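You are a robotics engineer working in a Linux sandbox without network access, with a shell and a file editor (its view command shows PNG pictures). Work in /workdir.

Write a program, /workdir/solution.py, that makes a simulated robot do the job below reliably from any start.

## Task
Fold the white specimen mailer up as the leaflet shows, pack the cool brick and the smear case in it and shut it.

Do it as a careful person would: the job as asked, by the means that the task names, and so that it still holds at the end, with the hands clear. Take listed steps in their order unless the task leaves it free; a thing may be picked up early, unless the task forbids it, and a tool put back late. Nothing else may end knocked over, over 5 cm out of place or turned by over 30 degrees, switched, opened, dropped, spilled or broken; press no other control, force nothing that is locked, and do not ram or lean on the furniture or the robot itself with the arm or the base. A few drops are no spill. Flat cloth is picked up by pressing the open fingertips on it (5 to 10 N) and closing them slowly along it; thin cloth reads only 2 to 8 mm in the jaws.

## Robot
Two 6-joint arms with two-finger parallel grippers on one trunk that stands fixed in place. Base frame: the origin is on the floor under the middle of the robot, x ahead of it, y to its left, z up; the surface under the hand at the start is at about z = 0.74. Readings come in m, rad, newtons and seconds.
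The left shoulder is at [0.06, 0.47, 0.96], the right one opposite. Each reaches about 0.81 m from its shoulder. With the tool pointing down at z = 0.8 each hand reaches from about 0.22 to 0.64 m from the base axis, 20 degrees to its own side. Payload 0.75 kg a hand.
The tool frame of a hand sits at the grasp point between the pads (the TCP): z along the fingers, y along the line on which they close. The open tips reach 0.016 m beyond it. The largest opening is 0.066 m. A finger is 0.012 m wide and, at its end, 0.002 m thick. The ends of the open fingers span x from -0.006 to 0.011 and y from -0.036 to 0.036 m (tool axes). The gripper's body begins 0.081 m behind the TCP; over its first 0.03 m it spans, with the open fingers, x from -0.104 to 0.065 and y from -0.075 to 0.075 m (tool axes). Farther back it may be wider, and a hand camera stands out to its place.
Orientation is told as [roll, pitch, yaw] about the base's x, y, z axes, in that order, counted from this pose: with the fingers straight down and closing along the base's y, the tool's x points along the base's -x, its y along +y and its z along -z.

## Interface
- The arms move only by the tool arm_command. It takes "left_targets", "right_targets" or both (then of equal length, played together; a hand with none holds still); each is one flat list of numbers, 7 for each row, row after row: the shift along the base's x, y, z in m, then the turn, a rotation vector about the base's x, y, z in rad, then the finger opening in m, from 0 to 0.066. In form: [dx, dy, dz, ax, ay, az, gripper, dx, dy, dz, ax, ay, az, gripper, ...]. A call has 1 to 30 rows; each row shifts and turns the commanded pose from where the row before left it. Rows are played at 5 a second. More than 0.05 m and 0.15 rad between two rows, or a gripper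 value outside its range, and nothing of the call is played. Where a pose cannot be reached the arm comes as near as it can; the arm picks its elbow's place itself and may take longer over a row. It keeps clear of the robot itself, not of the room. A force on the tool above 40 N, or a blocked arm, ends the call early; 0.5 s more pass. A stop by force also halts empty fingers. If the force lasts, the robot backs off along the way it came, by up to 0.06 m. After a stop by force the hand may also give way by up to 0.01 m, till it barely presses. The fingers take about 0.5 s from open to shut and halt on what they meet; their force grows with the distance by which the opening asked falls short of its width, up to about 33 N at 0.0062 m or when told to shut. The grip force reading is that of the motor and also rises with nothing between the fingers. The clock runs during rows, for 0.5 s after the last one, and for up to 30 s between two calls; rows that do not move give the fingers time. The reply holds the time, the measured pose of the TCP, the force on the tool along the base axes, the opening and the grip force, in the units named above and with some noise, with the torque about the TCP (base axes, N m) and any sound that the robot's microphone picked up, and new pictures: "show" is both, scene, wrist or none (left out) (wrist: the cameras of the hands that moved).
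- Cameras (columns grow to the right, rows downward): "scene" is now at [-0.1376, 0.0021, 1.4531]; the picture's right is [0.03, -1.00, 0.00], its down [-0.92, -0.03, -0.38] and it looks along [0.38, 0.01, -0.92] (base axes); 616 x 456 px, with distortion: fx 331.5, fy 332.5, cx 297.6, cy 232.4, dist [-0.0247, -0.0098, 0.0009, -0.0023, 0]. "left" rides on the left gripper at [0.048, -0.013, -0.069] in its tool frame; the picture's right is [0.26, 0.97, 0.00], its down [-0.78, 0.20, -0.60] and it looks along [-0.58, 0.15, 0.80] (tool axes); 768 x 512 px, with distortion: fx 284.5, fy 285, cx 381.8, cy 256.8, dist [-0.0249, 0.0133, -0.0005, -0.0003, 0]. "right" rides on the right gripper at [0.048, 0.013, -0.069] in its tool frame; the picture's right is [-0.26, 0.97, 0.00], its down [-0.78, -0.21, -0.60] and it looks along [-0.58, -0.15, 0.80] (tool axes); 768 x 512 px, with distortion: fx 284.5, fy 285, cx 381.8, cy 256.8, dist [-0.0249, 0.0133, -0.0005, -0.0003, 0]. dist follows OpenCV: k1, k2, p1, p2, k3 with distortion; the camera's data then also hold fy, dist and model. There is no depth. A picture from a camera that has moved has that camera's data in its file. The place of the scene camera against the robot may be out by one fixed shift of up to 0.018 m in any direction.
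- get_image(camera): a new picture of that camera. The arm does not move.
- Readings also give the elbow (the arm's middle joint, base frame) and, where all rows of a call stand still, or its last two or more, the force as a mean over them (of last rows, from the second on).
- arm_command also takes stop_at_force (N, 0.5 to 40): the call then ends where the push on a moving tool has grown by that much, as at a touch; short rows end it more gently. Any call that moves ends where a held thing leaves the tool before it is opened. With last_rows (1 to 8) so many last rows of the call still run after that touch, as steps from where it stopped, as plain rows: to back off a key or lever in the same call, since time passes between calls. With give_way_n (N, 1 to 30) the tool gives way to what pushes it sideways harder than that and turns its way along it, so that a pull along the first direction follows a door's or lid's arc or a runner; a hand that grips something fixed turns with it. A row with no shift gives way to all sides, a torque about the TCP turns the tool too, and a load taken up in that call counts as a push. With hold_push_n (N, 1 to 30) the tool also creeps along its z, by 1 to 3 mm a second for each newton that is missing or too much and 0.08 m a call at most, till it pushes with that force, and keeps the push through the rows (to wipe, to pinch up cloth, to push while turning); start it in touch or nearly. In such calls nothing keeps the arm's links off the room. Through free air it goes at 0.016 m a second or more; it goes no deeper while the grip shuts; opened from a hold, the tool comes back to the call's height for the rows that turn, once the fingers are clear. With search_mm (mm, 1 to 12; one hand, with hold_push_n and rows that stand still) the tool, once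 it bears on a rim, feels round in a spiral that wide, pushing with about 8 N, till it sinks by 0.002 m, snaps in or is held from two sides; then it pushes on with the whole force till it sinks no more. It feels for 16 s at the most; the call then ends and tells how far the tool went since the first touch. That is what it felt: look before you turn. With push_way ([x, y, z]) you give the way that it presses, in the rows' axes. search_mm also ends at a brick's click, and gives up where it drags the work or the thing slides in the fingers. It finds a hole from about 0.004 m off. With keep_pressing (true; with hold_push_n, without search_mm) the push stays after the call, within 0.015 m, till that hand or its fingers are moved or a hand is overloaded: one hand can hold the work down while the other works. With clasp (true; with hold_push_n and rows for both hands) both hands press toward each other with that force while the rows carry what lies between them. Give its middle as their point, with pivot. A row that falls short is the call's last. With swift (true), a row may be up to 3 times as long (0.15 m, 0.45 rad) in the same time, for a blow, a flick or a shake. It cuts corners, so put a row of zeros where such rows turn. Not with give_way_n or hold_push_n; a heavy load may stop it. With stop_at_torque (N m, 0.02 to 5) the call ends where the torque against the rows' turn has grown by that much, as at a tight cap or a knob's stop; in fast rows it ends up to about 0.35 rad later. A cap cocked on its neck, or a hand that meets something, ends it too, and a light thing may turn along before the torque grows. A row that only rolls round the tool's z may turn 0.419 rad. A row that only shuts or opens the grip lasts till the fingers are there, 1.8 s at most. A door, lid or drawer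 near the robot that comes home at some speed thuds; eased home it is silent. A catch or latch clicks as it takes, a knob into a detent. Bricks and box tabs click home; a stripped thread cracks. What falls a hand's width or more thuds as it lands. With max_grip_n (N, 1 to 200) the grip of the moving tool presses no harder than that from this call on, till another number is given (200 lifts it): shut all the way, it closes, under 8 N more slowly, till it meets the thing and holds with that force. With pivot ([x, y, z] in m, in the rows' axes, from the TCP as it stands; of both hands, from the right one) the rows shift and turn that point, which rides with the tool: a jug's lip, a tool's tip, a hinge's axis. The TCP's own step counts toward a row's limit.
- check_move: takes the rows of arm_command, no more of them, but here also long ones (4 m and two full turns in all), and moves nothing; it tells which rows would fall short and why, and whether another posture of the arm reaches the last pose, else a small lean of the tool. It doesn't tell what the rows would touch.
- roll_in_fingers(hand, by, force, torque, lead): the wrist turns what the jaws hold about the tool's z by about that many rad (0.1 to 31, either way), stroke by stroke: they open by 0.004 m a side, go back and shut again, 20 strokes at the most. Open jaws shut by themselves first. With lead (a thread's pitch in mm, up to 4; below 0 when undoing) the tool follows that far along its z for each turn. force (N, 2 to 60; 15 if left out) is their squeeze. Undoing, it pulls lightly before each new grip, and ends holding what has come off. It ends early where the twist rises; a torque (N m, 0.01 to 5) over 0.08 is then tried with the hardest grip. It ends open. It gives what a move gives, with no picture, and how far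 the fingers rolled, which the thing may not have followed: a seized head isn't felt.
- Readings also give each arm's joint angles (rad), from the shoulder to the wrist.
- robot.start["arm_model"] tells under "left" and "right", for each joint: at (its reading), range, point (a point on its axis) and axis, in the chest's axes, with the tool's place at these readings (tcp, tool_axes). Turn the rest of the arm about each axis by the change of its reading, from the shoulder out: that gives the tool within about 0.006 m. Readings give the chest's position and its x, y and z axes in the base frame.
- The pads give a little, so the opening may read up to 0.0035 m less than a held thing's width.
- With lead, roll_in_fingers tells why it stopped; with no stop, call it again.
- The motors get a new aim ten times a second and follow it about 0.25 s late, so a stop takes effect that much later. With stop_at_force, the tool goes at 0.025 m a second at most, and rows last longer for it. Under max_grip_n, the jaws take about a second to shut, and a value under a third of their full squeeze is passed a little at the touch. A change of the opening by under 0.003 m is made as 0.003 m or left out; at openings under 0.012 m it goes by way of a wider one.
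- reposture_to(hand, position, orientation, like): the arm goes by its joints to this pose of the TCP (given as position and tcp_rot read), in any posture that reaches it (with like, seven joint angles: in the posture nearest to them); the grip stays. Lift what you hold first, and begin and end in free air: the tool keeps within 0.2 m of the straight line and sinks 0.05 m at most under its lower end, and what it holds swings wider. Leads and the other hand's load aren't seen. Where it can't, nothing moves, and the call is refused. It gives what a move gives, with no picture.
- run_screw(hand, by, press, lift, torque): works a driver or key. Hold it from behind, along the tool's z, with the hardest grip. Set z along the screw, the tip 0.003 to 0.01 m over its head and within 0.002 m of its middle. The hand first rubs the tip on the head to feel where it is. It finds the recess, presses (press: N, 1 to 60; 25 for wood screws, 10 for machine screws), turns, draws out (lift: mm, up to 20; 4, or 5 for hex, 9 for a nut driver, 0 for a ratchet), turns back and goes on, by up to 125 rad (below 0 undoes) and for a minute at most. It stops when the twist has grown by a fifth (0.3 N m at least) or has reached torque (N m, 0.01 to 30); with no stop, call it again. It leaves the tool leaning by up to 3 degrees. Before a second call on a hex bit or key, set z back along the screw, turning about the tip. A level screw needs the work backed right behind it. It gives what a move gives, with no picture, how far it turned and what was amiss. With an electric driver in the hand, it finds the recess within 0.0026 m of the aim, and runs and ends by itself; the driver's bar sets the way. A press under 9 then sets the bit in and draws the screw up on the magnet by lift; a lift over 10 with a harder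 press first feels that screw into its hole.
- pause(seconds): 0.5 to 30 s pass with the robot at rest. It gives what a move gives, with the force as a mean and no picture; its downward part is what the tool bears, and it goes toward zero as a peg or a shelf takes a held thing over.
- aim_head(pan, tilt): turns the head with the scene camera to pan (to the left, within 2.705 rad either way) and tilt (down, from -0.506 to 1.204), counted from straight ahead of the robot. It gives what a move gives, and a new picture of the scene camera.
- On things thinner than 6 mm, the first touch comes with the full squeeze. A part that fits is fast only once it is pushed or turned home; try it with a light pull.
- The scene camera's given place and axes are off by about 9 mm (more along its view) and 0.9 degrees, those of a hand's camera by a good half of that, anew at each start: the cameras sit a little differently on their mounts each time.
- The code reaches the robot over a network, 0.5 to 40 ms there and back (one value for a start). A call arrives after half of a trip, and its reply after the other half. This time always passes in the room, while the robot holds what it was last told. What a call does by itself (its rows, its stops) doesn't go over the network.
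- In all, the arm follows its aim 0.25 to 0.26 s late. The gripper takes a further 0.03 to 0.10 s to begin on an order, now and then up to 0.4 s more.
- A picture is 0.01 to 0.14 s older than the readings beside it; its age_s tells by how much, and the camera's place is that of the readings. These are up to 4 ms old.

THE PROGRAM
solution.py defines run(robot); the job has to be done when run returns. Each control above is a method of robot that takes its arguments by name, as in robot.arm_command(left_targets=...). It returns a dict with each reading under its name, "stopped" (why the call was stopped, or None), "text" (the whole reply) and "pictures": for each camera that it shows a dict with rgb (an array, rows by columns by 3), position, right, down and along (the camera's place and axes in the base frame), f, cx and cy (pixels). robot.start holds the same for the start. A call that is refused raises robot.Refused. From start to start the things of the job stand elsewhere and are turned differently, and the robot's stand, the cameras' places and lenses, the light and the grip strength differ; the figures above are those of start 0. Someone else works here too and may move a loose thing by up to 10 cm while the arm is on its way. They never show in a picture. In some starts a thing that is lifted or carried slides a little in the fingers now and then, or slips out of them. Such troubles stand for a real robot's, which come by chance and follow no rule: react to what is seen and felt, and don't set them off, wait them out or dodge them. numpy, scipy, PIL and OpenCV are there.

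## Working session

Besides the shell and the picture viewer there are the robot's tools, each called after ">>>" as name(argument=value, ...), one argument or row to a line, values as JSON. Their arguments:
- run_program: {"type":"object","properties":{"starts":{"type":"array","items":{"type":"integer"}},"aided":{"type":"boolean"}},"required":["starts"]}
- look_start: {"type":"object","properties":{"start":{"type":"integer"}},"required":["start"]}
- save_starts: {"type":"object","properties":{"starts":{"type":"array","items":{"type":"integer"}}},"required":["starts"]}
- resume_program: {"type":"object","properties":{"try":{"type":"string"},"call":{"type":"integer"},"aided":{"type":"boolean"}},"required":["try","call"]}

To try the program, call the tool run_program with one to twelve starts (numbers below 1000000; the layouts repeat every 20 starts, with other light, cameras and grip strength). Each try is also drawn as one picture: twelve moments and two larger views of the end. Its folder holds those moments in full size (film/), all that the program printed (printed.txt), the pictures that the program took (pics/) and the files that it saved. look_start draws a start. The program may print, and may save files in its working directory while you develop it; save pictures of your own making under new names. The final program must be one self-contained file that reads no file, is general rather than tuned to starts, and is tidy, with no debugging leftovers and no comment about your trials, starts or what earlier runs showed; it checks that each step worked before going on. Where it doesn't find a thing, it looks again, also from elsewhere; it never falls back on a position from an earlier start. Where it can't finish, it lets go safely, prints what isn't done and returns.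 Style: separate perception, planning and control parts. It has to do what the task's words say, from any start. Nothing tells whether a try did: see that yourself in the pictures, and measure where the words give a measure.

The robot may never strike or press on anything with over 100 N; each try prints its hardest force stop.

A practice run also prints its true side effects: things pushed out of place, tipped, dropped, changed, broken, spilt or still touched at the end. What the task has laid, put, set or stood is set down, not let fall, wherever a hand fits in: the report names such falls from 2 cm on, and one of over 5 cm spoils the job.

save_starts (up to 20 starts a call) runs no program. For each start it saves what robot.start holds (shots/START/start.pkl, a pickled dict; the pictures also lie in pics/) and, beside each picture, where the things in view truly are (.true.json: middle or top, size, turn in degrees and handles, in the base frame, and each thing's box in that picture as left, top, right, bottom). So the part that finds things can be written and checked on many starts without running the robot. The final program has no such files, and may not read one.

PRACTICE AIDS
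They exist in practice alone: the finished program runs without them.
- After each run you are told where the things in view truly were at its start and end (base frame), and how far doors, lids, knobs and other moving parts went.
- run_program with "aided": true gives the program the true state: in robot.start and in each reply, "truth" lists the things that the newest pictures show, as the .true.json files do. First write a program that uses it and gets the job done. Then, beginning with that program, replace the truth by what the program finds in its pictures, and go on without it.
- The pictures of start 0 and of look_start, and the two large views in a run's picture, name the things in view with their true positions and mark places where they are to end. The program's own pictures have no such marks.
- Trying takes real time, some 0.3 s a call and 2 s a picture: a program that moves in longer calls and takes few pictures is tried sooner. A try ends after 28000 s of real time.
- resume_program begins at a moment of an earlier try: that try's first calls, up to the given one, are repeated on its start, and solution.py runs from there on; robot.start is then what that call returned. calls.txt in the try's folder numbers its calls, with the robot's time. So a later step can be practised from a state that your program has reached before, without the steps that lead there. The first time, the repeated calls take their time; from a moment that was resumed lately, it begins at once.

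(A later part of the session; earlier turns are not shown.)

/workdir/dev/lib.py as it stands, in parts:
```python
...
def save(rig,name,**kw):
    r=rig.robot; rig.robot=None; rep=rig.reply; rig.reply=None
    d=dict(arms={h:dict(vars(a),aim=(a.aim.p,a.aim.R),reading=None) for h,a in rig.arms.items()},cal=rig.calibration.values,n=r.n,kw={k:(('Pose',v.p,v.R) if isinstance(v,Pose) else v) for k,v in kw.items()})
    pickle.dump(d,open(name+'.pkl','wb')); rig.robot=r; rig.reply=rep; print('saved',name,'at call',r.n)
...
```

View /tmp/a.png

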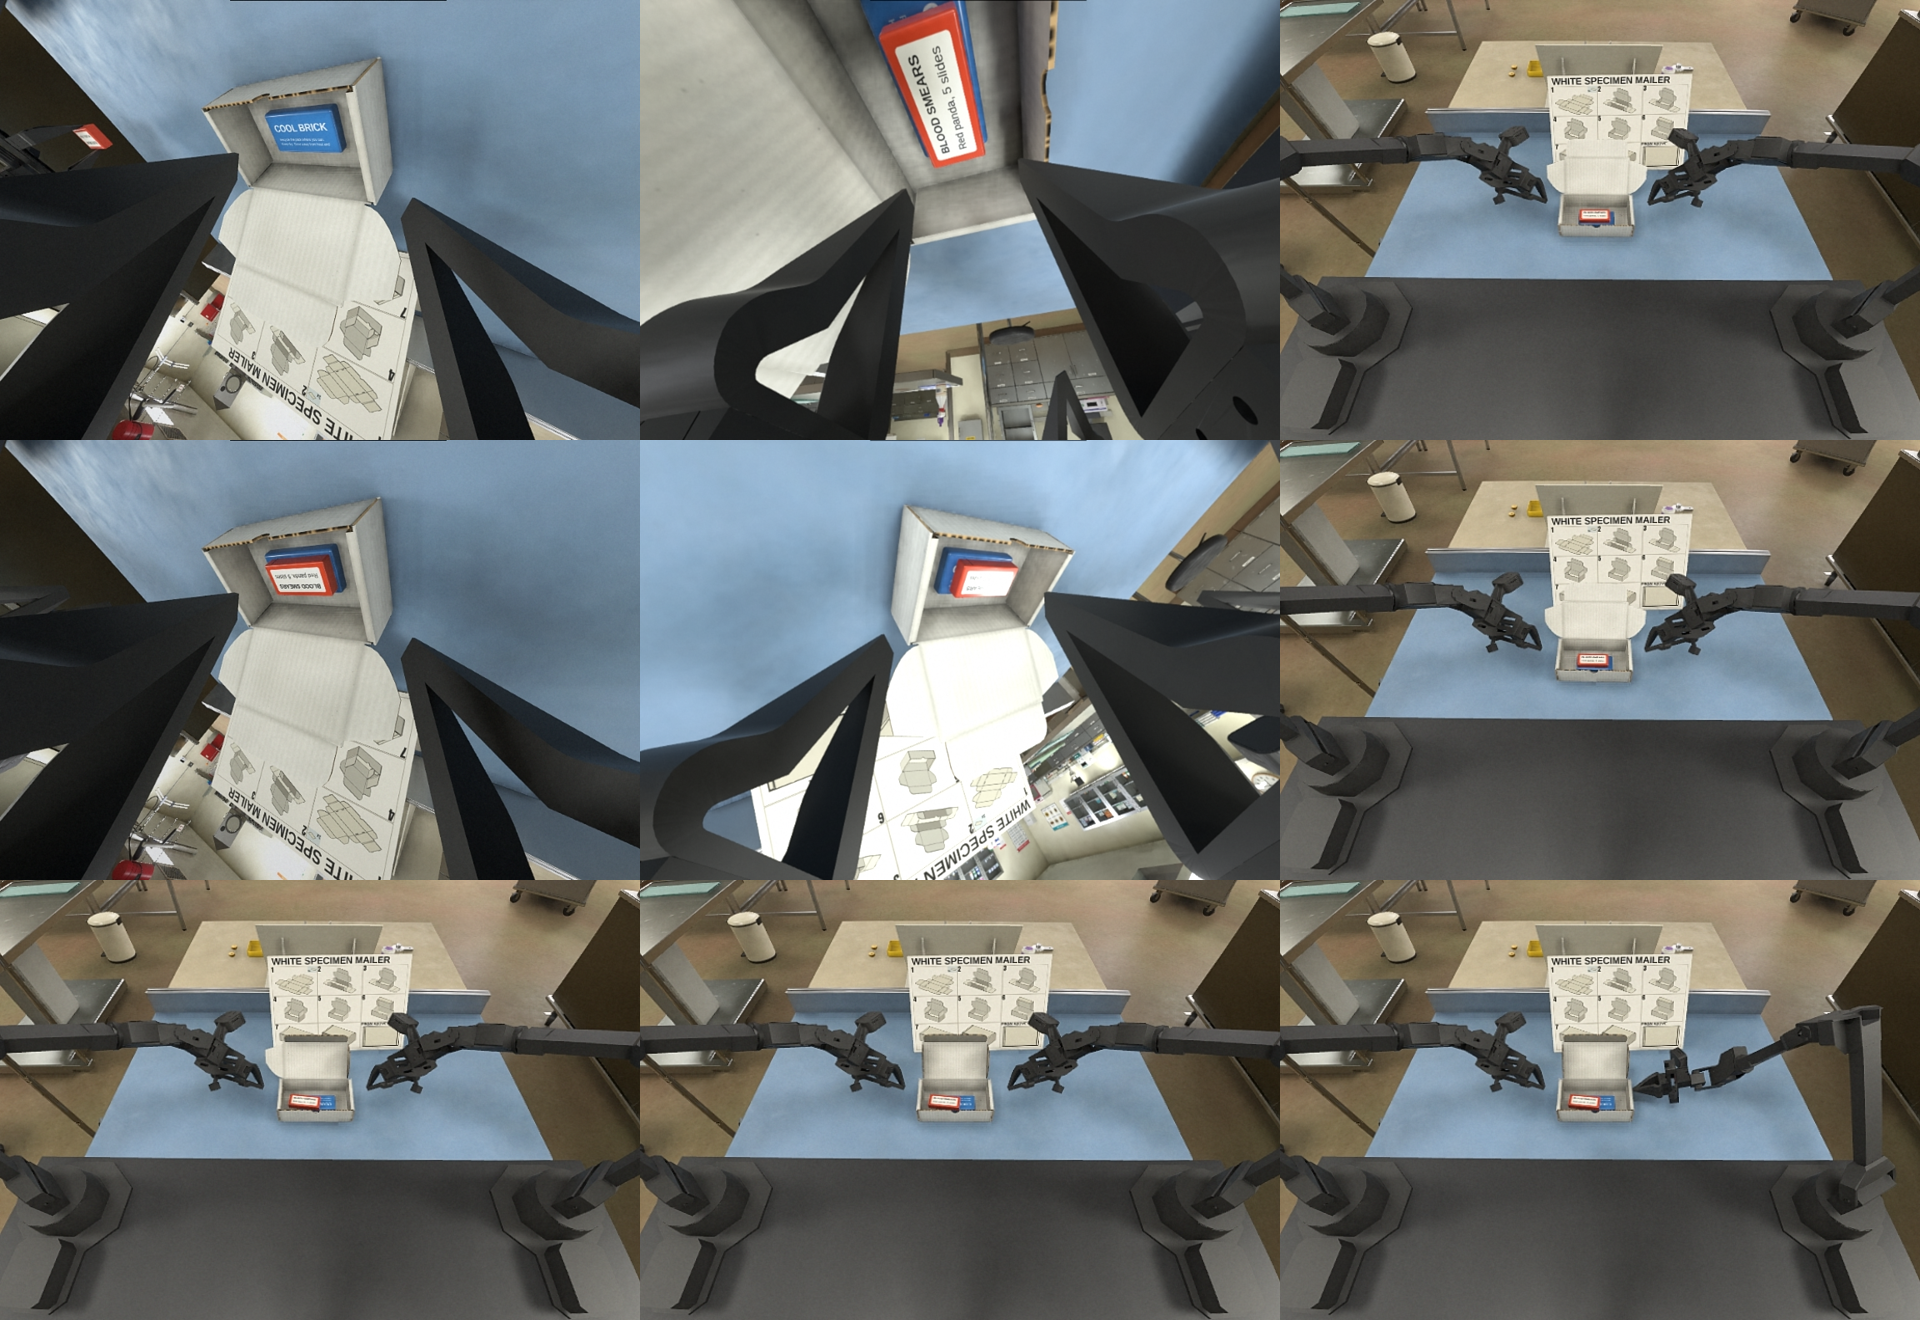

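```bash
cd /workdir && sed -n 503,570p src/f_fold.py; sed -n 539,568p runs/118_start428/calls.txt | cut -c1-200;  python3 - <<'E'
from PIL import Image
import glob
d='runs/118_start428/pics/'
fs=['577_scene.png','578_left.png','579_right.png','581_scene.png','606_left.png','607_right.png','633_left.png','634_right.png','661_left.png']
W=Image.new('RGB',(3*640,3*440))
for i,f in enumerate(fs):
    im=Image.open(d+f).convert('RGB')
    if 'scene' in f: im=im.crop((200,110,410,255))
    else: im=im.crop((200,20,600,295))
    W.paste(im.resize((640,440),Image.LANCZOS),((i%3)*640,(i//3)*440))
W.save('/tmp/a.png')
E
```

```text
    def fold_wing(self, hand, further):
        """Turns a wing in, then squeezes it far over toward the lid."""
        s, wing = SIDE[hand], f"{hand} wing"
        self.hold_wall(OTHER[hand])
        R = attitude(0, 90 * s, 0)
        if self.angles[wing] < 50:
            self.turn_flap(hand, wing, placed(mm(162, s * 111, 1.4), rot_z(np.radians(-35 * s)) @ R), 104, 58)
        lid = panel_poses(self.angles)["lid"]

        def pad(v, z, opening):
            return lid @ placed(mm(178, s * v, z), R, TIP + (0, np.sign(R[2, 1]) * opening * MM / 2, 0))

        def go(knots, step, free=False):
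            self.lead(hand, [pad(*row) for row in knots], step, openings=[row[2] * MM for row in knots], free=free)

        squeezed = 2 + 49.4 * np.sin(np.radians(157 + further))
        self.move(hand, self.mailer.pose @ pad(150, 26, 60), 0.06)
        go([(125, 26, 60)], 8, True)
        go([(105, 28, 60), (92, 34, 60), (78, 36, 56), (50, 33, 45), (36, 31, 38)], 5)
        go([(36, squeezed, squeezed)], 3)
        self.angles[wing] = 91
        self.wait(6)
        go([(36, 45, 48), (45, 61, 66), (45, 61, 66), (150, 61, 66)], 8, True)
        self.let_go_wall(OTHER[hand])

    def shut_lid(self):
        """Pulls the lid down with one finger while the other turns the tuck flap in behind the front wall."""
        def hand_attitude(lid, tilt):
            return rot_y(np.radians(-tilt)) @ attitude(0, np.interp(lid, (0, 50), (35, 6)), -90)

        def pull(lid, tilt, opening=OPEN):
            return against({**self.angles, "lid": lid}, "lid", (212, 0), hand_attitude(lid, tilt), opening, (1, 0, 0))

        def astride(lid, tuck, depth):
            poses = panel_poses({**self.angles, "lid": lid, "tuck": tuck})
            behind, before = poses["lid"] @ mm(210, 0, 0), poses["tuck"] @ mm(TUCK_U / MM + depth, 0, 0)
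            across = behind - before
            R, opening = hand_attitude(lid, np.degrees(np.arctan2(across[2], across[0]))), np.linalg.norm(across)
            return placed(before, R, lowest_corner(R, opening, (-1, 0, 0))), opening

        self.bring_to(CLOSING_PLACE, 11 * MM)
        self.bear_on_wall("right", -5, 90.5, 75)
        start = self.angles["lid"]
        first = pull(start - 10, 0)
        self.move("left", self.mailer.pose @ first @ Pose(mm(0, 0, -70)), OPEN)
        self.lead("left", [first], 8, free=True)
        self.angles["back"] = 89
        if start < 68:
            arc = [lid for lid in (0, 15, 30, 45) if lid > start] + [54]
            self.lead("left", [pull(lid, 0) for lid in arc], 6, [-2.3 * rot_y(np.radians(-lid))[:, 0] for lid in arc])
            self.angles["lid"] = 40
            self.note("pulled")
            poses, openings = zip(*[astride(54, *row) for row in ((66, 34), (85, 36), (100, 36), (116, 36))])
            self.lead("left", poses, 4, [(-1, 0, -2), (1, 0, -3), (1.5, 0, -3), (1.8, 0, -3)], openings)
            self.note("turned")
            push = self.insist("left")
            self.note("insisted", push)
            poses, openings = zip(*[astride(*row) for row in ((62, 114, 33), (70, 104, 27), (76, 94, 20))])
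            self.lead("left", poses, 3, [push * (0.7, 0.7, 1), (0.5, 0, -2.5), (0, 0, -2)], openings)
            self.note("entered")
        self.lead("left", [pull(78, 20, 0.06), pull(82, 10, 0.06)], 5, [(0, 0, -1.5)], [0.06])
        push = self.insist("left") * (1, 1, 0)
        self.note("low", push)
        self.angles.update(lid=90, tuck=88)
        self.lead("left", [pull(91, 5, 0.06)] * 2, 4, [push - (0, 0, 4), push - (0, 0, 10)])
        self.leave_wall("right")
        self.wait(3)
        self.lift_off("left")
539 1278.8 s get_image
540 1284.5 s arm_command
541 1284.5 s get_image
542 1286.5 s arm_command
543 1287.8 s arm_command
544 1288.5 s arm_command
545 1291.0 s arm_command
546 1293.1 s arm_command
547 1294.7 s arm_command
548 1300.0 s arm_command
549 1306.5 s pause
550 1308.8 s arm_command
551 1310.1 s arm_command
552 1311.8 s arm_command
553 1316.6 s arm_command
554 1317.9 s arm_command
555 1322.9 s arm_command
556 1323.6 s arm_command
557 1324.3 s arm_command
558 1330.8 s pause
559 1335.1 s arm_command
560 1335.8 s arm_command
561 1337.2 s arm_command
562 1338.7 s arm_command
563 1342.4 s arm_command
564 1346.3 s arm_command
565 1346.3 s get_image
566 1346.4 s get_image
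567 1346.4 s get_image
568 1351.9 s arm_command
```

View /tmp/a.png

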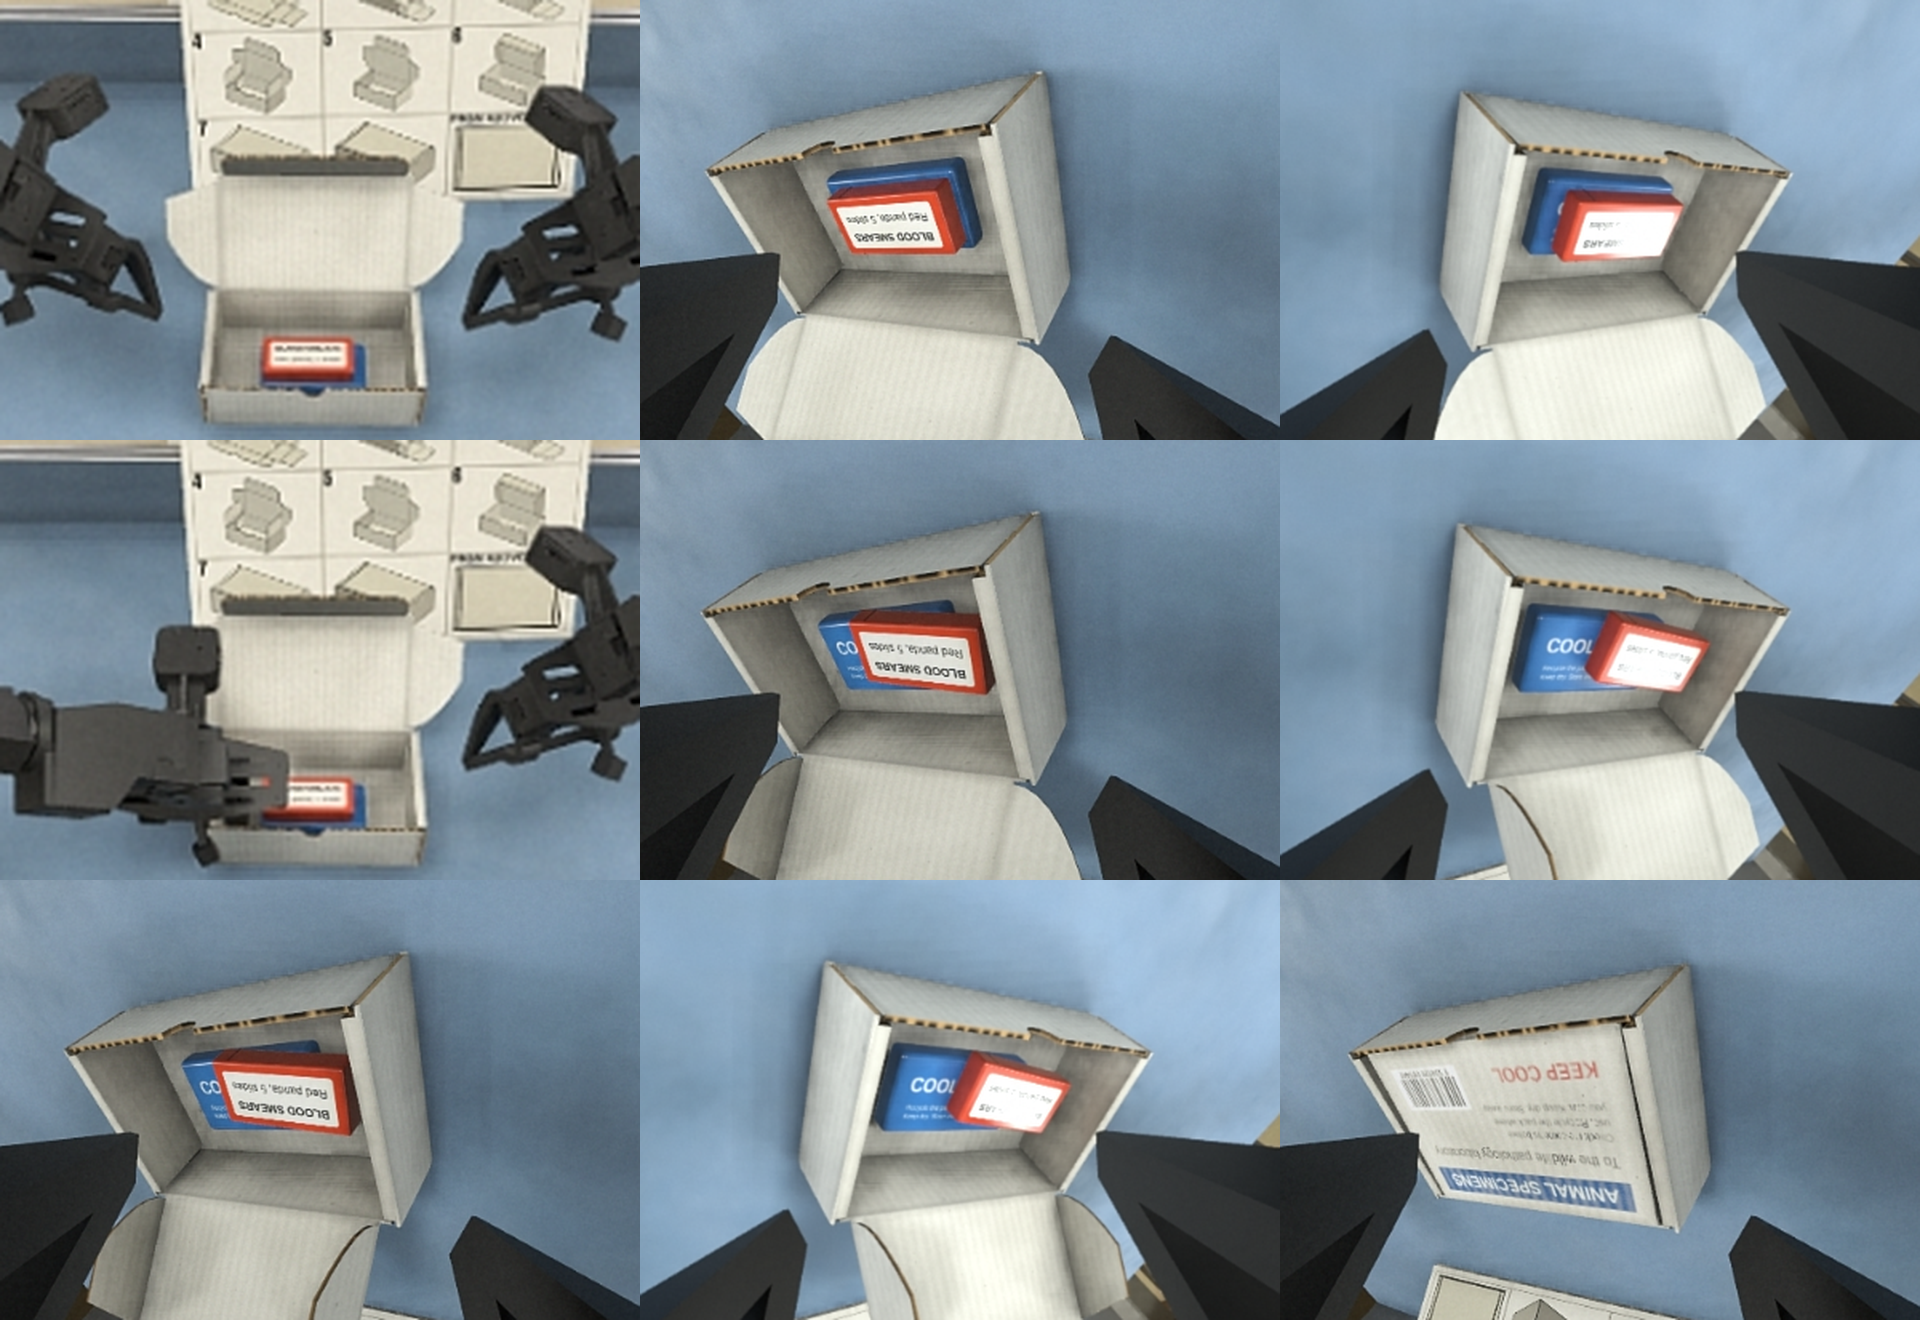

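```bash
cd /workdir && cat dev/probe.py; cat dev/stub.py; cat dev/quiet.py; cat dev/lib.py; cat dev/log.py; ls runs/118_start428
```

```text
exec(open('/workdir/dev/lib.py').read())
def run(robot):
    A={};O={}; ims=[]; B=None
    for c in ('scene','left','right'):
        r=robot.get_image(camera=c); a,o=truth(r); A.update(a); O.update(o)
        if 'box' in o and B is None: B=TB(r)
        im=np.asarray(r['pictures'][c]['rgb'])[...,::-1]
        ims.append(cv2.resize(im[130:290,230:410],(576,512),interpolation=cv2.INTER_CUBIC) if c=='scene' else im[::-1,::-1])
    cv2.imwrite('probe.png',np.hstack(ims))
    print({short(k):v for k,v in A.items()}); print('box',B.p*1000,np.degrees(yaw_of(B)))
    s=robot.start
    for n in ('cool brick','smear case'):
        if n in O: print(n,(B.inverse()@np.array(O[n]['centre'])*1000).round(),O[n].get('yaw'),O[n].get('tilt'))
    for h in HANDS:
        T=Pose(s[h+'_position'],Rotation.from_euler('xyz',s[h+'_tcp_rot']).as_matrix()@FINGERS_DOWN)
        print(h,'tip',(B.inverse()@T@TIP)*1000,'F',s[h+'_contact_force'],'w',s[h+'_width'],'gf',s[h+'_grip_force'])
    print(s['stopped'])
exec(open('/workdir/dev/lib.py').read())
def run(robot):
    dispatch(robot,{})
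exec(open('/workdir/dev/lib.py').read())
import contextlib
def run(robot):
    try:
        with open('full.txt','w') as f, contextlib.redirect_stdout(f): dispatch(robot,{})
    finally:
        t=open('full.txt').read()
        print(*re.findall(r'@\d+ [a-z ]* AGAIN|Setback.*|DONE|UNFINISHED.*',t),sep='; ')
import glob,pickle,json
for _f in sorted(glob.glob('/workdir/src/[a-y]_*.py')): exec(compile(open(_f).read(),_f,'exec'))
np.set_printoptions(precision=2,suppress=True,linewidth=200)
def mkview(cam,r,pic=None):
    pic=pic or r['pictures'][cam]
    if cam=='scene': return View(cam,pic)
    tool=Pose(r[cam+'_position'],Rotation.from_euler('xyz',r[cam+'_tcp_rot']).as_matrix()@FINGERS_DOWN)
    qm=np.array(r[cam+'_joint angles'])[[0,1,3,4,5,6]]; q=inverse(cam,tool,qm)
    if q is None or abs(q-qm).max()>0.01: q=qm
    return View(cam,pic,q,tool)
NAMES={'front wall':'front','back wall':'back','tuck flap':'tuck','lid':'lid'}
for _s in HANDS:
    for a,b in (('front ear','front ear'),('back ear','back ear'),('lid wing','wing'),('outer wall','outer'),('wall top','top'),('inner wall','inner')): NAMES[f'{_s} {a}']=f'{_s} {b}'
def truth(reply):
    ang={};other={}
    for t in reply.get('truth',[]):
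        n=t['name'].replace('white specimen mailer','').strip()
        if 'now' in t: ang[NAMES[n]]=t['now']
        else: other[n or 'box']=t
    return ang,other
def short(n): return ''.join(w[0] for w in n.split()).upper() if ' ' in n else n
LAST={}
def tell(rig,tag=''):
    ang,o=truth(rig.reply); b=o.get('box',{})
    extra=[l for l in rig.reply['text'].split('\n') if not l.startswith(('time_s','left_','right_','chest','head')) and 'joints allow' not in l]
    print(f"#{rig.robot.n} {tag}",' '.join(f'{short(k)}={v:.1f}' for k,v in sorted(ang.items()) if abs(v-LAST.get(k,0))>0.7),f'n{len(ang)}',[round(x*1000) for x in b.get('centre',[])],b.get('yaw'),b.get('tilt') or ''); LAST.update({k:v for k,v in ang.items() if abs(v-LAST.get(k,0))>0.7})
class Counter:
    def __init__(s,r,n=0): s._r=r; s.n=n; s.start=r.start; s.Refused=r.Refused
    def __getattr__(s,k):
        f=getattr(s._r,k)
        def g(**kw):
            s.n+=1; r=s.last=f(**kw)
            ex=[l for l in r.get('text','').split('\n') if l.strip() and not l.startswith(('time_s','left_','right_','chest','head')) and 'joints allow' not in l and 'picture' not in l and l!='taken' and 'stops so far' not in l]
            if ex: print(f' <{s.n}',*[re.sub(r'stopped in row (\d+) \((.).*held thing left.*',r'\2slip',l.replace('; the commanded pose is now the measured one','').replace('heard: ',''))[:150] for l in ex],end='>')
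            return r
        return g
def save(rig,name,**kw):
    r=rig.robot; rig.robot=None; rep=rig.reply; rig.reply=None
    d=dict(arms={h:dict(vars(a),aim=(a.aim.p,a.aim.R),reading=None) for h,a in rig.arms.items()},cal=rig.calibration.values,n=r.n,kw={k:(('Pose',v.p,v.R) if isinstance(v,Pose) else v) for k,v in kw.items()})
    pickle.dump(d,open(name+'.pkl','wb')); rig.robot=r; rig.reply=rep; print('saved',name,'at call',r.n)
def load(robot,path):
    d=pickle.load(open(path,'rb')); rig=Rig(Counter(robot,d['n'])); rig.calibration.values=d['cal']
    for h,a in rig.arms.items():
        v=d['arms'][h]; a.aim=Pose(*v['aim']); a.grip=v['grip']; a.sense=v['sense']
    return rig,{k:(Pose(*v[1:]) if isinstance(v,tuple) and v[0]=='Pose' else v) for k,v in d['kw'].items()}
def tip(rig,h,box,c=TIP): return (box.inverse()@rig.tool(h)@c)*1000
def M(*a): return np.array(a,float)*MM
def snap(rig,name,cams=('scene',)):
    ims=[]
    for c in cams:
        v=rig.look(c); im=v.raw[...,::-1]
        if c=='scene': im=cv2.resize(im[60:330,130:490],None,fx=512/270,fy=512/270,interpolation=cv2.INTER_CUBIC)
        else: im=im[::-1,::-1]
        ims.append(im)
    cv2.imwrite(f'v_{rig.robot.n:03d}_{name}.jpg',np.hstack(ims))
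import copy
SNAP={}; NOTES={}
def _plain(v):
    if isinstance(v,Pose): return ('Pose',v.p.copy(),v.R.copy())
    if isinstance(v,dict): return {k:_plain(x) for k,x in v.items()}
    return copy.deepcopy(v)
def _rich(v):
    if isinstance(v,tuple) and len(v)==3 and isinstance(v[0],str) and v[0]=='Pose': return Pose(*v[1:])
    if isinstance(v,dict): return {k:_rich(x) for k,x in v.items()}
    return v
def _snap(rig):
    if not hasattr(rig.robot,'n'): return
    SNAP[rig.robot.n]=_plain(dict(arms={h:dict(aim=a.aim,grip=a.grip,sense=a.sense,goal=a.goal,turning_point=a.turning_point,push=a.push) for h,a in rig.arms.items()},cal=rig.calibration.values,notes={k:(v() if callable(v) else v) for k,v in NOTES.items()}))
def _wrap(name):
    f=getattr(Rig,name)
    def g(self,*a,**k):
        _snap(self)
        try: return f(self,*a,**k)
        finally: _snap(self)
    setattr(Rig,name,g)
for _n in ('play','grip','look'): _wrap(_n)
import atexit; atexit.register(lambda: SNAP and pickle.dump(SNAP,open('states.pkl','wb')))
def padcal(c): return {k:(v if k=='scene' else np.r_[v,np.zeros(18-len(v))]) for k,v in c.items()}
def resume(robot,run,call):
    S=pickle.load(open(f'/workdir/runs/{run}/states.pkl','rb')); SNAP.update({k:v for k,v in S.items() if k<=call})
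    d=_rich(S[max(k for k in S if k<=call)]); rig=Rig(Counter(robot,call)); rig.calibration.values=padcal(d['cal'])
    for h,a in rig.arms.items(): vars(a).update(d['arms'][h])
    NOTES.update(d['notes']); return rig
def true_box(rig):
    """Box pose from truth (yaw from panel centres where there are some)."""
    ang,o=truth(rig.reply); b=o['box']; c=np.array(b['centre']); yaw=np.radians(b['yaw']+90)
    return table_pose(c[0],c[1],yaw)
def ang(rig): return truth(rig.reply)[0]
def D(**k): return {n.replace('_',' '):v for n,v in k.items()}
def press(rig,h,pose,force,grip=None):
    g=None if grip is None else {h:grip}
    rig.follow({h:[pose.shifted((0,0,0.02))]},g,step=0.02,free=True)
    rig.follow({h:[pose.shifted((0,0,0.005))]},step=0.004,free=True)
    rig.follow({h:[pose]},step=0.002,pushes={h:(0,0,-1)})
    at=Pose((*pose.p[:2],rig.tool(h).p[2]),pose.R)
    rig.follow({h:[pose]*2},pushes={h:[(0,0,-force/2),(0,0,-force)]})
    return at
def tipdown(pt,R,w=0): 
    c=lowest_corner(R,w); P=placed(pt,R,TIP); return P.shifted((0,0,pt[2]-(P@c)[2]))
def look_truth(rig): rig.look('scene')
LOG=[]
_send=Rig.send
def _logged(self,rows,options):
    ok=_send(self,rows,options)
    r=self.reply
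    LOG.append(dict(n=getattr(self.robot,'n',0),moved=list(rows),opt=options,ok=ok,t=r['time_s'],**{h:dict(aim=(a.aim.p,a.aim.R),q=a.joints.copy(),F=np.array(r.get(h+'_mean force',r[h+'_contact_force'])),T=np.array(r[h+'_torque']),sense=a.sense.copy(),w=a.width) for h,a in self.arms.items()}))
    return ok
Rig.send=_logged
atexit.register(lambda: LOG and pickle.dump(LOG,open('log.pkl','wb')))
def TB(reply):
    """true box pose, refined from panel pivots"""
    a,o=truth(reply); b=o['box']; yaw=np.radians(b['yaw']+90); src=[(0,0)]; dst=[b['centre'][:2]]
    for t in reply['truth']:
        n=NAMES.get(t['name'].replace('white specimen mailer','').strip())
        if n and PANELS[n].parent=='base': src.append(PANELS[n].pivot[:2]); dst.append(t['pivot'][:2])
    src=np.array(src,float); dst=np.array(dst)
    f=lambda x: np.r_[((src@rot_z(x[2])[:2,:2].T+x[:2]-dst)/0.0003).ravel(),(x[2]-yaw)/0.005]
    x=least_squares(f,[*b['centre'][:2],yaw]).x
    return table_pose(*x)
exec(open('/workdir/dev/clear.py').read())

BRIEF=('squared','half','gripped')
class Dev(Job):
    """the job, with records and comparison against the truth"""
    talk=False; snaps=False; cams=('scene',); watch='right'
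    def __init__(s,rig):
        super().__init__(rig)
        if NOTES.get('B') is not None: s.mailer=Mailer(NOTES.get('B'),NOTES.get('A')); s.last_seen=dict(s.angles)
        NOTES['B']=lambda:s.mailer and s.mailer.pose; NOTES['A']=lambda:s.mailer and s.mailer.angles
        for it in s.items:
            it.pose=NOTES.get(it.name); NOTES[it.name]=lambda it=it:it.pose
        s.seen={}; look=rig.look
        def looking(c):
            v=look(c); s.seen[c]=rig.robot.last; return v
        rig.look=looking
    B=property(lambda s:s.mailer.pose)
    def record(s,kind,prior,**extra):
        rig=s.rig; pics={}; A={}; O={}; B=None
        for c,r in s.seen.items():
            p=dict(r['pictures'][c]); a,o=truth(r); A.update(a); O.update(o)
            p['rgb']=cv2.imencode('.jpg',np.asarray(p['rgb'])[...,::-1],[cv2.IMWRITE_JPEG_QUALITY,97,cv2.IMWRITE_JPEG_SAMPLING_FACTOR,cv2.IMWRITE_JPEG_SAMPLING_FACTOR_444])[1]; pics[c]=p
            if c=='scene' and 'box' in o: B=TB(r)
        _snap(rig)
        pickle.dump(_plain(dict(pics=pics,A=A,O=O,B=B,prior=prior and dict(pose=prior.pose,angles=prior.angles),cal=rig.calibration.values,arms={h:dict(joints=a.joints,reading=a.reading,width=a.width) for h,a in rig.arms.items()},**extra)),open(f'{kind}_{rig.robot.n:03d}.pkl','wb'))
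        return B,A,O
    def measure(s,*creases):
        s.seen={}; prior=s.mailer; before=s.last_seen
        try: super().measure(*creases)
        finally: B,A,O=s.record('m',prior,creases=creases,before=before)
        print(f' #{s.rig.robot.n}',*(s.B.p[:2]*1000).round().astype(int),f'{np.degrees(yaw_of(s.B)):.0f}°',*[f'{short(c)}={s.angles[c]:.0f}'+(f'(true {A[c]:.0f})' if abs(A.get(c,s.angles[c])-s.angles[c])>3.5 and 'inner' not in c else '') for c in sorted(creases,key=CREASES.index)],*([f'c{s.certainty:.2f}'] if s.certainty<0.85 else []),end=';')
    def look_at(s,item,camera):
        s.seen={}; guess=item.pose
        try: super().look_at(item,camera)
        finally: s.record('i',s.mailer,item=item.name,guess=guess)
        g=item.pose.gap(guess); print(f' #{s.rig.robot.n} {g[0]*1000:.0f}mm {np.degrees(g[1]):.0f}°',end=';')
    def achieve(s,aim,attempt,*a,**k):
        def told(number):
            _snap(s.rig); print(f"\n@{s.rig.robot.n} {aim.replace('the ','')}{' AGAIN' if number else ''}:",end=''); attempt(number)
        return super().achieve(aim,told,*a,**k)
    def st(s,t,h=None,c=TIP): tell(s.rig,f"{t} "+(f"{tip(s.rig,h,s.B,c).round(1)} F{s.rig.arms[h].force.round(0)} w{s.rig.arms[h].width*1000:.1f}" if h else ''))
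    def note(s,*a):
        if a[0]=='strains': print(f' {len(a[1])} strains max {a[1].max()}',end=''); return
        if a[0]=='landed': print(' z',*a[1].values(),end=','); return
        if a[0] in BRIEF and 'truth' in s.rig.robot.start:
            h='left' if s.angles['left outer']>20 else 'right'; s.rig.look(h); A=ang(s.rig) or truth(s.rig.robot.last)[0]; A=truth(s.rig.robot.last)[0]
            print(f" {a[0]}",'/'.join(f"{A.get(h+' '+k,np.nan):.0f}" for k in ('outer','top','inner')),f"F{s.rig.arms[h].force[2]:.0f}",end=','); return
        if not s.talk: return
        if s.snaps: snap(s.rig,str(a[0]).replace(' ','')[:12],s.cams)
        else:
            for c in s.cams: s.rig.look(c)
        print(); s.st(' '.join(map(str,a)),s.watch)
def whole(d,*steps):
    try:
        for step in steps or (d.work,): step()
        print('\nDONE')
    except Unfinished as e: print('\nUNFINISHED',e)
    d.clear_hands()
def dispatch(robot,table):
    """picks the (run, call) whose time matches the resumed moment"""
    def when(run,call):
        for l in open(f'/workdir/runs/{run}/calls.txt'):
            w=l.split()
            if w and w[0]==str(call): return float(w[1])
        return 1e9
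    t=robot.start['time_s']
    if t<1: return whole(Dev(Rig(Counter(robot))))
    key=min(table,key=lambda k:abs(when(*k)-t)); print('resumed',key)
    table[key](Dev(resume(robot,*key)))
def loud(d,watch,*cams):
    d.talk=True; d.snaps=True; d.watch=watch; d.cams=cams or ('scene',)
"""python3 dev/log.py RUN a b [a b ...]: tips in the believed box frame, errors, forces, widths"""
import os,sys; RUN='/workdir/runs/'+sys.argv[1].replace('runs/',''); os.chdir('/tmp')
exec(open('/workdir/dev/lib.py').read())
L=pickle.load(open(RUN+'/log.pkl','rb')); S=pickle.load(open(RUN+'/states.pkl','rb')); R=np.array(sys.argv[2:],int).reshape(-1,2)
f=lambda v,n=0:','.join(f'{x:.{n}f}' for x in v)
for e in L:
    if any(a<=e['n']<=b for a,b in R):
        d=_rich(S[min(k for k in S if k>=e['n'])]); B=d['notes']['B']; cal=Calibration(); cal.values=padcal(d['cal']); out=[]
        for h in HANDS:
            T=forward(h,cal.true_joints(h,e[h]['q'])); G=forward(h,cal.true_joints(h,d['arms'][h]['goal'])); t=B.inverse()@T@TIP*1000; err=t-B.inverse()@G@TIP*1000
            out.append(f"{h[0].upper() if h in e['moved'] else h[0]} {f(t)}"+(f" e{f(err,1)}" if abs(err).max()>0.5 else '')+f" F{f(e[h]['F'])}"+(f" w{e[h]['w']*1000:.1f}" if 'w' in e[h] and h in e['moved'] else '')+' |')
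        print(e['n'],*out,'' if e['ok'] is True or e['ok'] is None else 'STOP')
calls.txt
film
film.png
full.txt
i_055.pkl
i_063.pkl
i_074.pkl
i_076.pkl
i_087.pkl
i_466.pkl
i_480.pkl
i_486.pkl
i_500.pkl
log.pkl
m_100.pkl
m_106.pkl
m_117.pkl
m_134.pkl
m_146.pkl
m_168.pkl
m_195.pkl
m_207.pkl
m_226.pkl
m_248.pkl
m_270.pkl
m_290.pkl
m_308.pkl
m_326.pkl
m_355.pkl
m_368.pkl
m_386.pkl
m_404.pkl
m_422.pkl
m_451.pkl
m_464.pkl
m_472.pkl
m_484.pkl
m_492.pkl
m_504.pkl
m_517.pkl
m_539.pkl
m_567.pkl
m_594.pkl
m_622.pkl
pics
printed.txt
solution.py
states.pkl
```

```bash
cd /workdir && cat src/c_control.py
```

```text
# ======================================================================================
# Control
# ======================================================================================

MOVING_JOINTS = [0, 1, 3, 4, 5, 6]
MOST_ROWS = 30


class Arm:
    """One soft arm: where it is, what it was last told, and how far its joints trail their command."""

    SAG = np.array([0, 2.6, 2.0, 0, 3.0, 0]) * 1e-3            # rad for each N m of weight
    DRAG = np.array([2.5, 3.2, 4.0, 2.6, 3.6, 3.2]) * 1e-3     # rad, against the joint's motion
    STIFFNESS = np.array([60.0, 260, 210, 30, 60, 10])         # N m for each rad
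    GIVE = 0.2                                                 # share of the strain that the joints really move
    DRAG_BY_LOAD = np.array([0, 1.4, 1.05, 0, 0, 0]) * 1e-3

    def __init__(self, hand, reply):
        self.hand = hand
        self.read(reply)
        self.aim = self.reading
        self.grip = OPEN
        self.sense = np.zeros(6)
        self.restart()

    def read(self, reply):
        def value(name):
            return np.array(reply[f"{self.hand}_{name}"], float)

        self.reading = Pose(value("position"), Rotation.from_euler("xyz", value("tcp_rot")).as_matrix() @ FINGERS_DOWN)
        coarse = value("joint angles")[MOVING_JOINTS]
        off = forward(self.hand, coarse)
        error = np.r_[(self.reading.p - off.p) / 0.1e-3, vec_rot(self.reading.R @ off.R.T) / 0.5e-3]
        slopes = jacobian(self.hand, coarse) / np.array([0.1e-3] * 3 + [0.5e-3] * 3)[:, None]
        self.joints = coarse + np.linalg.solve(slopes.T @ slopes + np.eye(6) / 1.5e-3 ** 2, slopes.T @ error)
        self.width, self.force = float(value("width")), value("contact_force")

    def lead(self, q, sense):
        """How far the command must be ahead of joint angles q that are moving in that sense."""
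        load = weight_torques(self.hand, q)
        return -self.SAG * load + (self.DRAG + self.DRAG_BY_LOAD * np.abs(load)) * sense

    def softness(self):
        """How far the fingertips sink for each newton of a downward push that nothing bears."""
        return (jacobian(self.hand, self.joints, TIP)[2] ** 2 / self.STIFFNESS).sum()

    def commands(self, joint_path, pushes):
        """The aims that make the joints follow the path while the fingertips push with the given forces."""
        aims = []
        self.travel = np.zeros(6)
        self.holding &= np.allclose(joint_path[-1], self.goal, atol=1e-4)
        for q, push in zip(joint_path, pushes):
            strain = jacobian(self.hand, q, TIP)[:3].T @ push / self.STIFFNESS
            moved = q + self.GIVE * strain - self.turning_point
            going = (np.abs(moved) > 1.2e-3) | (moved * self.sense > 0)
            sense = np.where(going, np.sign(moved), self.sense)
            self.travel = np.where(sense == self.sense, self.travel, 0) + np.abs(moved) * going
            self.turning_point, self.sense = self.turning_point + moved * going, sense
            aims.append(forward(self.hand, q + self.lead(q, self.sense) + strain))
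            self.goal, self.push = q, np.array(push, float)
        return aims

    def restart(self):
        """Plans the next move from where the arm is, not from where it was sent."""
        self.goal, self.turning_point, self.push, self.holding = self.joints, self.joints, np.zeros(3), False

    def halt(self):
        """After a stop the command is the pose then measured, under which the arm has since sagged."""
        load = weight_torques(self.hand, self.joints)
        sagged = np.maximum(self.SAG * np.abs(load) - 0.5 * (self.DRAG + self.DRAG_BY_LOAD * np.abs(load)), 0)
        self.aim = forward(self.hand, self.joints - np.sign(load) * sagged)

    def learn(self):
        """After a move through free air, corrects the record of the command by where the arm came to rest."""
        told = inverse(self.hand, self.aim, self.joints)
        implied = self.joints + self.lead(self.joints, self.sense)
        if told is None or abs(self.joints[4]) < 0.15:
            self.aim = self.aim.toward(forward(self.hand, implied), 0.5)
        else:
            missed = implied - told
            trust = np.where((self.travel > 6e-3) | (np.abs(missed) > 0.012), 0.85, 0.4)
            self.aim = forward(self.hand, told + trust * missed)
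        self.restart()


class Rig:
    """The robot's two arms and its cameras, in true coordinates."""

    def __init__(self, robot):
        self.robot = robot
        self.reply = robot.start
        self.calibration = Calibration()
        self.arms = {hand: Arm(hand, robot.start) for hand in HANDS}
        self.sounds = []

    def take(self, reply):
        self.reply = reply
        for heard in re.findall(r"heard: (.*)", reply["text"]):
            self.sounds += heard.split(", ")
        for arm in self.arms.values():
            arm.read(reply)

    def joints(self, hand):
        return self.calibration.true_joints(hand, self.arms[hand].joints)

    def tool(self, hand):
        return forward(hand, self.joints(hand))

    def goal(self, hand):
        return forward(hand, self.calibration.true_joints(hand, self.arms[hand].goal))

    def look(self, camera):
        picture = self.robot.get_image(camera=camera)["pictures"][camera]
        arm = self.arms.get(camera)
        view = View(camera, picture, arm.joints, arm.reading) if arm else View(camera, picture)
        view.pose = view.expected = self.calibration.camera_pose(view)
        view.hands = {hand: (self.tool(hand), self.arms[hand].width) for hand in HANDS}
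        return view

    def solve_path(self, hand, poses):
        path, q = [], self.joints(hand)
        for pose in poses:
            q = inverse(hand, pose, q)
            if q is None or joint_margin(self.calibration.read_joints(hand, q)) < 0.02:
                raise Setback(f"the {hand} hand cannot reach {np.round(pose.p, 3)}")
            path.append(q)
        return path

    def play(self, joint_paths, grips=None, free=True, pushes=None, **options):
        """Plays paths of true joint angles, one entry a row; `grips` holds an opening or one for each row."""
        count = max(len(path) for path in joint_paths.values())
        rows = {}
        for hand, path in joint_paths.items():
            arm = self.arms[hand]
            path = [self.calibration.read_joints(hand, q) for q in path]
            grip = np.atleast_1d((grips or {}).get(hand, arm.grip))
            aims = arm.commands(path, np.broadcast_to((pushes or {}).get(hand, np.zeros(3)), (len(path), 3)))
            rows[hand] = [(aims[min(k, len(aims) - 1)], grip[min(k, len(grip) - 1)]) for k in range(count)]
        self.run_rows(rows, options)
        if free:
            for hand in joint_paths:
                self.arms[hand].learn()

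    def run_rows(self, rows, options):
        """Sends rows of (aim, opening), going on after stops that mean no harm."""
        stops = 0
        while len(next(iter(rows.values()))):
            rows = self.within_limits(rows)
            count = len(next(iter(rows.values())))
            resting = {hand: [(arm.aim, arm.grip)] * count for hand, arm in self.arms.items() if hand not in rows}
            before = {hand: arm.reading for hand, arm in self.arms.items()}
            played = MOST_ROWS
            trouble = self.send({hand: part[:played] for hand, part in rows.items()}, options)
            if trouble:
                stop = re.search(r"row (\d+) \((left|right) hand\)", trouble)
                stops += 1 if "held thing left" in trouble else 4
                if stop is None or stops > 12 or not self.harmless(trouble, stop.group(2), before):
                    for arm in self.arms.values():
                        arm.restart()
                    raise Setback(trouble.split(";")[0])
                played, rows = int(stop.group(1)) - 1, {**rows, **resting}
            rows = {hand: part[played:] for hand, part in rows.items()}

    def harmless(self, trouble, hand, before):
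        """Whether a stop came of card slipping between the jaws, or of a jolt to a hand that only holds the work down."""
        arm = self.arms[hand]
        jolt = "force on the tool" in trouble and arm.holding and arm.reading.near(before[hand], 4 * MM, 0.03)
        return jolt or "held thing left" in trouble

    def within_limits(self, rows):
        """Splits rows that are too long for the robot."""
        split = {hand: [] for hand in rows}
        before = {hand: self.arms[hand].aim for hand in rows}
        for step in zip(*rows.values()):
            step = dict(zip(rows, step))
            parts = max(int(np.max(np.divide(before[hand].gap(aim), (0.048, 0.145)))) + 1
                        for hand, (aim, _) in step.items())
            for hand, (aim, grip) in step.items():
                split[hand] += [(before[hand].toward(aim, (k + 1) / parts), grip) for k in range(parts)]
                before[hand] = aim
        return split

    def send(self, rows, options):
        """Sends one call's rows, and gives the reason if they were not played as asked."""
        targets, last = {}, {}
        for hand, part in rows.items():
            flat, before = [], self.arms[hand].aim
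            for aim, grip in part:
                flat += [*(aim.p - before.p), *vec_rot(aim.R @ before.R.T), np.clip(grip, 0, OPEN)]
                before = aim
            targets[f"{hand}_targets"], last[hand] = [float(x) for x in flat], (before, float(flat[-1]))
        try:
            self.take(self.robot.arm_command(show="none", **targets, **options))
        except self.robot.Refused as refusal:
            return f"a move was refused: {refusal}"
        for hand in rows:
            self.arms[hand].aim, self.arms[hand].grip = last[hand]
        short = [hand for hand in rows if f"{hand} hand out of reach" in self.reply["text"]]
        for hand in HANDS if self.reply["stopped"] else short:
            self.arms[hand].halt()
        return self.reply["stopped"] or (f"the {short[0]} hand fell short" if short else None)

    def follow(self, paths, grips=None, step=4 * MM, free=False, pushes=None, **options):
        """Leads the hands in straight lines through their lists of poses, in step with each other.

        `grips` and `pushes` hold one value for a hand, or one for each of its poses.
        """
        count = max(len(path) for path in paths.values())

        def padded(values):
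            return list(values) + [values[-1]] * (count - len(values))

        knots = {hand: [(self.goal(hand), self.arms[hand].grip, self.arms[hand].push)] + list(zip(
            padded(path), padded(np.atleast_1d((grips or {}).get(hand, self.arms[hand].grip))),
            padded(np.reshape((pushes or {}).get(hand, np.zeros(3)), (-1, 3))))) for hand, path in paths.items()}
        dense = {hand: [] for hand in paths}
        for k in range(count):
            parts = max(int(np.max(np.divide(own[k][0].gap(own[k + 1][0]), (step, min(0.13, 9 * step))))) + 1
                        for own in knots.values())
            for hand, own in knots.items():
                (pose, grip, push), (next_pose, next_grip, next_push) = own[k:k + 2]
                dense[hand] += [(pose.toward(next_pose, s), grip + s * (next_grip - grip), push + s * (next_push - push))
                                for s in np.arange(1, parts + 1) / parts]
        self.play({hand: self.solve_path(hand, [row[0] for row in rows]) for hand, rows in dense.items()},
                  {hand: [row[1] for row in rows] for hand, rows in dense.items()}, free,
                  {hand: [row[2] for row in rows] for hand, rows in dense.items()}, **options)

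    def swing(self, hand, joint_path, openings):
        """Swings a hand through free air along a path of joint angles, easing into its end."""
        tail = [joint_path[-2] + share * (joint_path[-1] - joint_path[-2]) for share in (0.7, 1.0)]
        self.play({hand: joint_path[1:-1] + tail}, {hand: openings})

    def grip(self, openings, rows=3, **options):
        self.run_rows({hand: [(self.arms[hand].aim, width)] * rows for hand, width in openings.items()}, options)
```

```bash
cd /workdir && python3 dev/log.py 118_start428 540 565; echo; python3 dev/log.py 118_start428 568 592; cp dev/probe.py solution.py
```

```text
540 L -48,95,79 F-2,4,1 w33.5 | r -69,-139,174 F4,2,-1 | 
542 L -22,95,33 F-2,4,2 w33.5 | r -69,-139,174 F4,2,0 | 
543 L -21,94,33 e0.5,-1.0,0.0 F-2,4,2 w8.4 | r -69,-139,174 F3,2,-1 | 
544 L -23,94,32 e-0.9,-0.5,0.4 F1,0,10 w8.4 | r -69,-139,174 F4,3,-0 | 
545 l -23,95,32 e-0.8,-0.4,0.4 F0,-0,8 | R 76,-152,141 F-4,-2,0 w59.8 | 
546 l -23,95,32 e-0.8,-0.4,0.4 F1,1,8 | R 74,-109,105 F-3,-2,1 w59.8 | 
547 l -23,95,32 e-0.9,-0.4,0.4 F1,0,7 | R 76,-110,104 e1.7,-0.8,-0.5 F-3,-2,2 w1.9 | 
548 l -23,95,32 e-1.2,-0.2,0.4 F0,0,10 | R 62,-82,113 e0.7,-0.3,1.1 F-4,-6,-1 w1.9 | 
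550 l -23,95,32 e-1.2,-0.1,0.4 F0,1,9 | R 65,-100,112 e0.7,-0.4,1.2 F4,3,-2 w1.9 | 
551 l -23,95,32 e-1.2,-0.1,0.4 F-0,1,9 | R 64,-100,112 e0.2,0.0,1.7 F4,3,-2 w29.8 | 
552 l -23,95,32 e-1.2,-0.1,0.4 F0,1,10 | R 48,-124,158 F4,3,-2 w29.8 | 
553 l -23,95,32 e-1.2,-0.1,0.4 F1,-0,9 | R 95,-150,109 F-3,-2,2 w59.8 | 
554 l -23,95,32 e-1.2,-0.1,0.4 F1,1,8 | R 92,-124,110 F-3,-1,2 w59.8 | 
555 l -23,96,33 e-1.1,0.5,0.8 F-1,0,4 | R 82,-37,121 e1.8,-0.8,2.3 F-2,-0,2 w37.2 | STOP
556 L -23,95,33 e-1.2,0.1,0.5 F-1,2,14 w8.4 | R 83,-36,121 e2.2,0.0,2.4 F-4,-3,2 w37.2 | 
557 l -23,94,32 e-1.3,-1.4,0.2 F-0,-1,8 | R 81,-33,120 e-0.9,2.6,1.8 F-4,-2,2 w22.0 | 
559 l -23,94,32 e-1.3,-1.4,0.2 F-0,-1,9 | R 69,-151,130 F3,1,-4 w65.7 | 
560 L -23,93,33 e0.2,-0.7,1.2 F-0,0,-5 w8.4 | r 68,-151,129 e-0.9,-0.3,-0.6 F3,0,-5 | 
561 L -23,91,37 e0.7,-3.0,4.6 F0,-1,-3 w30.4 | r 68,-151,129 e-0.9,-0.3,-0.6 F4,1,-4 | 
562 L -48,92,84 F3,-4,-2 w30.4 | r 68,-151,129 e-0.9,-0.3,-0.6 F4,1,-3 | 
563 L -65,140,175 F2,-3,-1 w65.4 | r 68,-151,129 e-0.9,-0.3,-0.6 F3,1,-4 | 
564 l -65,140,175 F4,-3,-1 | R -67,-141,175 F4,3,-1 w65.7 | 

568 l -63,143,175 F3,-4,-0 | R -47,-95,82 F-1,-4,1 w33.5 | 
570 l -63,143,175 F3,-3,-1 | R -22,-95,32 F-3,-3,2 w33.5 | 
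571 l -63,143,175 F3,-3,-0 | R -21,-95,32 e1.1,0.6,0.4 F-1,-2,2 w8.4 | 
572 l -63,143,175 F3,-3,-1 | R -21,-95,32 e0.9,0.3,0.3 F2,2,13 w8.4 | 
573 L 80,152,138 F-5,2,0 w59.5 | r -21,-95,32 e0.9,0.3,0.3 F1,3,14 | 
574 L 74,109,102 F-4,2,2 w59.5 | r -21,-95,32 e0.9,0.3,0.3 F3,3,14 | 
575 L 76,109,102 e1.6,-0.4,0.0 F-3,2,1 w1.9 | r -21,-95,32 e0.9,0.3,0.3 F2,2,14 | 
576 L 65,83,112 e1.3,1.2,0.4 F-4,7,-1 w1.9 | r -21,-95,32 e0.9,0.1,0.3 F1,2,14 | 
578 L 67,99,111 e0.8,-0.7,0.6 F4,-4,-3 w1.9 | r -21,-95,32 e0.7,0.1,0.2 F1,2,15 | 
579 L 67,100,112 e0.8,0.0,1.8 F3,-3,-2 w29.8 | r -21,-95,32 e0.6,0.1,0.2 F2,3,13 | 
580 L 52,122,160 F4,-4,-2 w29.8 | r -21,-95,32 e0.6,0.1,0.2 F2,3,12 | 
581 L 96,152,108 F-4,1,2 w59.8 | r -21,-95,32 e0.6,0.1,0.2 F1,3,13 | 
582 L 97,125,109 F-4,1,2 w59.8 | r -21,-95,32 e0.6,0.1,0.2 F2,2,13 | 
583 L 84,37,119 e1.4,1.3,1.2 F-5,3,3 w38.1 | r -21,-95,32 e0.6,-0.1,0.1 F2,2,11 | 
584 L 82,34,118 e-2.5,-2.0,0.4 F-3,2,2 w19.5 | r -22,-95,32 F2,2,11 | 
586 L 71,150,128 F4,-1,-4 w66.0 | r -22,-95,32 F1,2,12 | 
587 l 70,150,128 e-0.5,0.0,-0.1 F4,-1,-4 | R -22,-95,32 F2,3,-2 w8.4 | 
588 l 70,150,128 e-0.5,0.0,-0.1 F4,-1,-4 | R -22,-95,32 F1,2,-2 w30.4 | 
589 l 70,150,128 e-0.5,0.0,-0.1 F4,-2,-4 | R -49,-95,80 F1,4,-2 w30.4 | 
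590 l 70,150,128 e-0.5,0.0,-0.0 F4,-2,-4 | R -65,-140,175 F4,3,-1 w66.0 | 
591 L -65,141,175 F4,-2,-1 w66.0 | r -65,-139,175 F4,2,-1 | 
```

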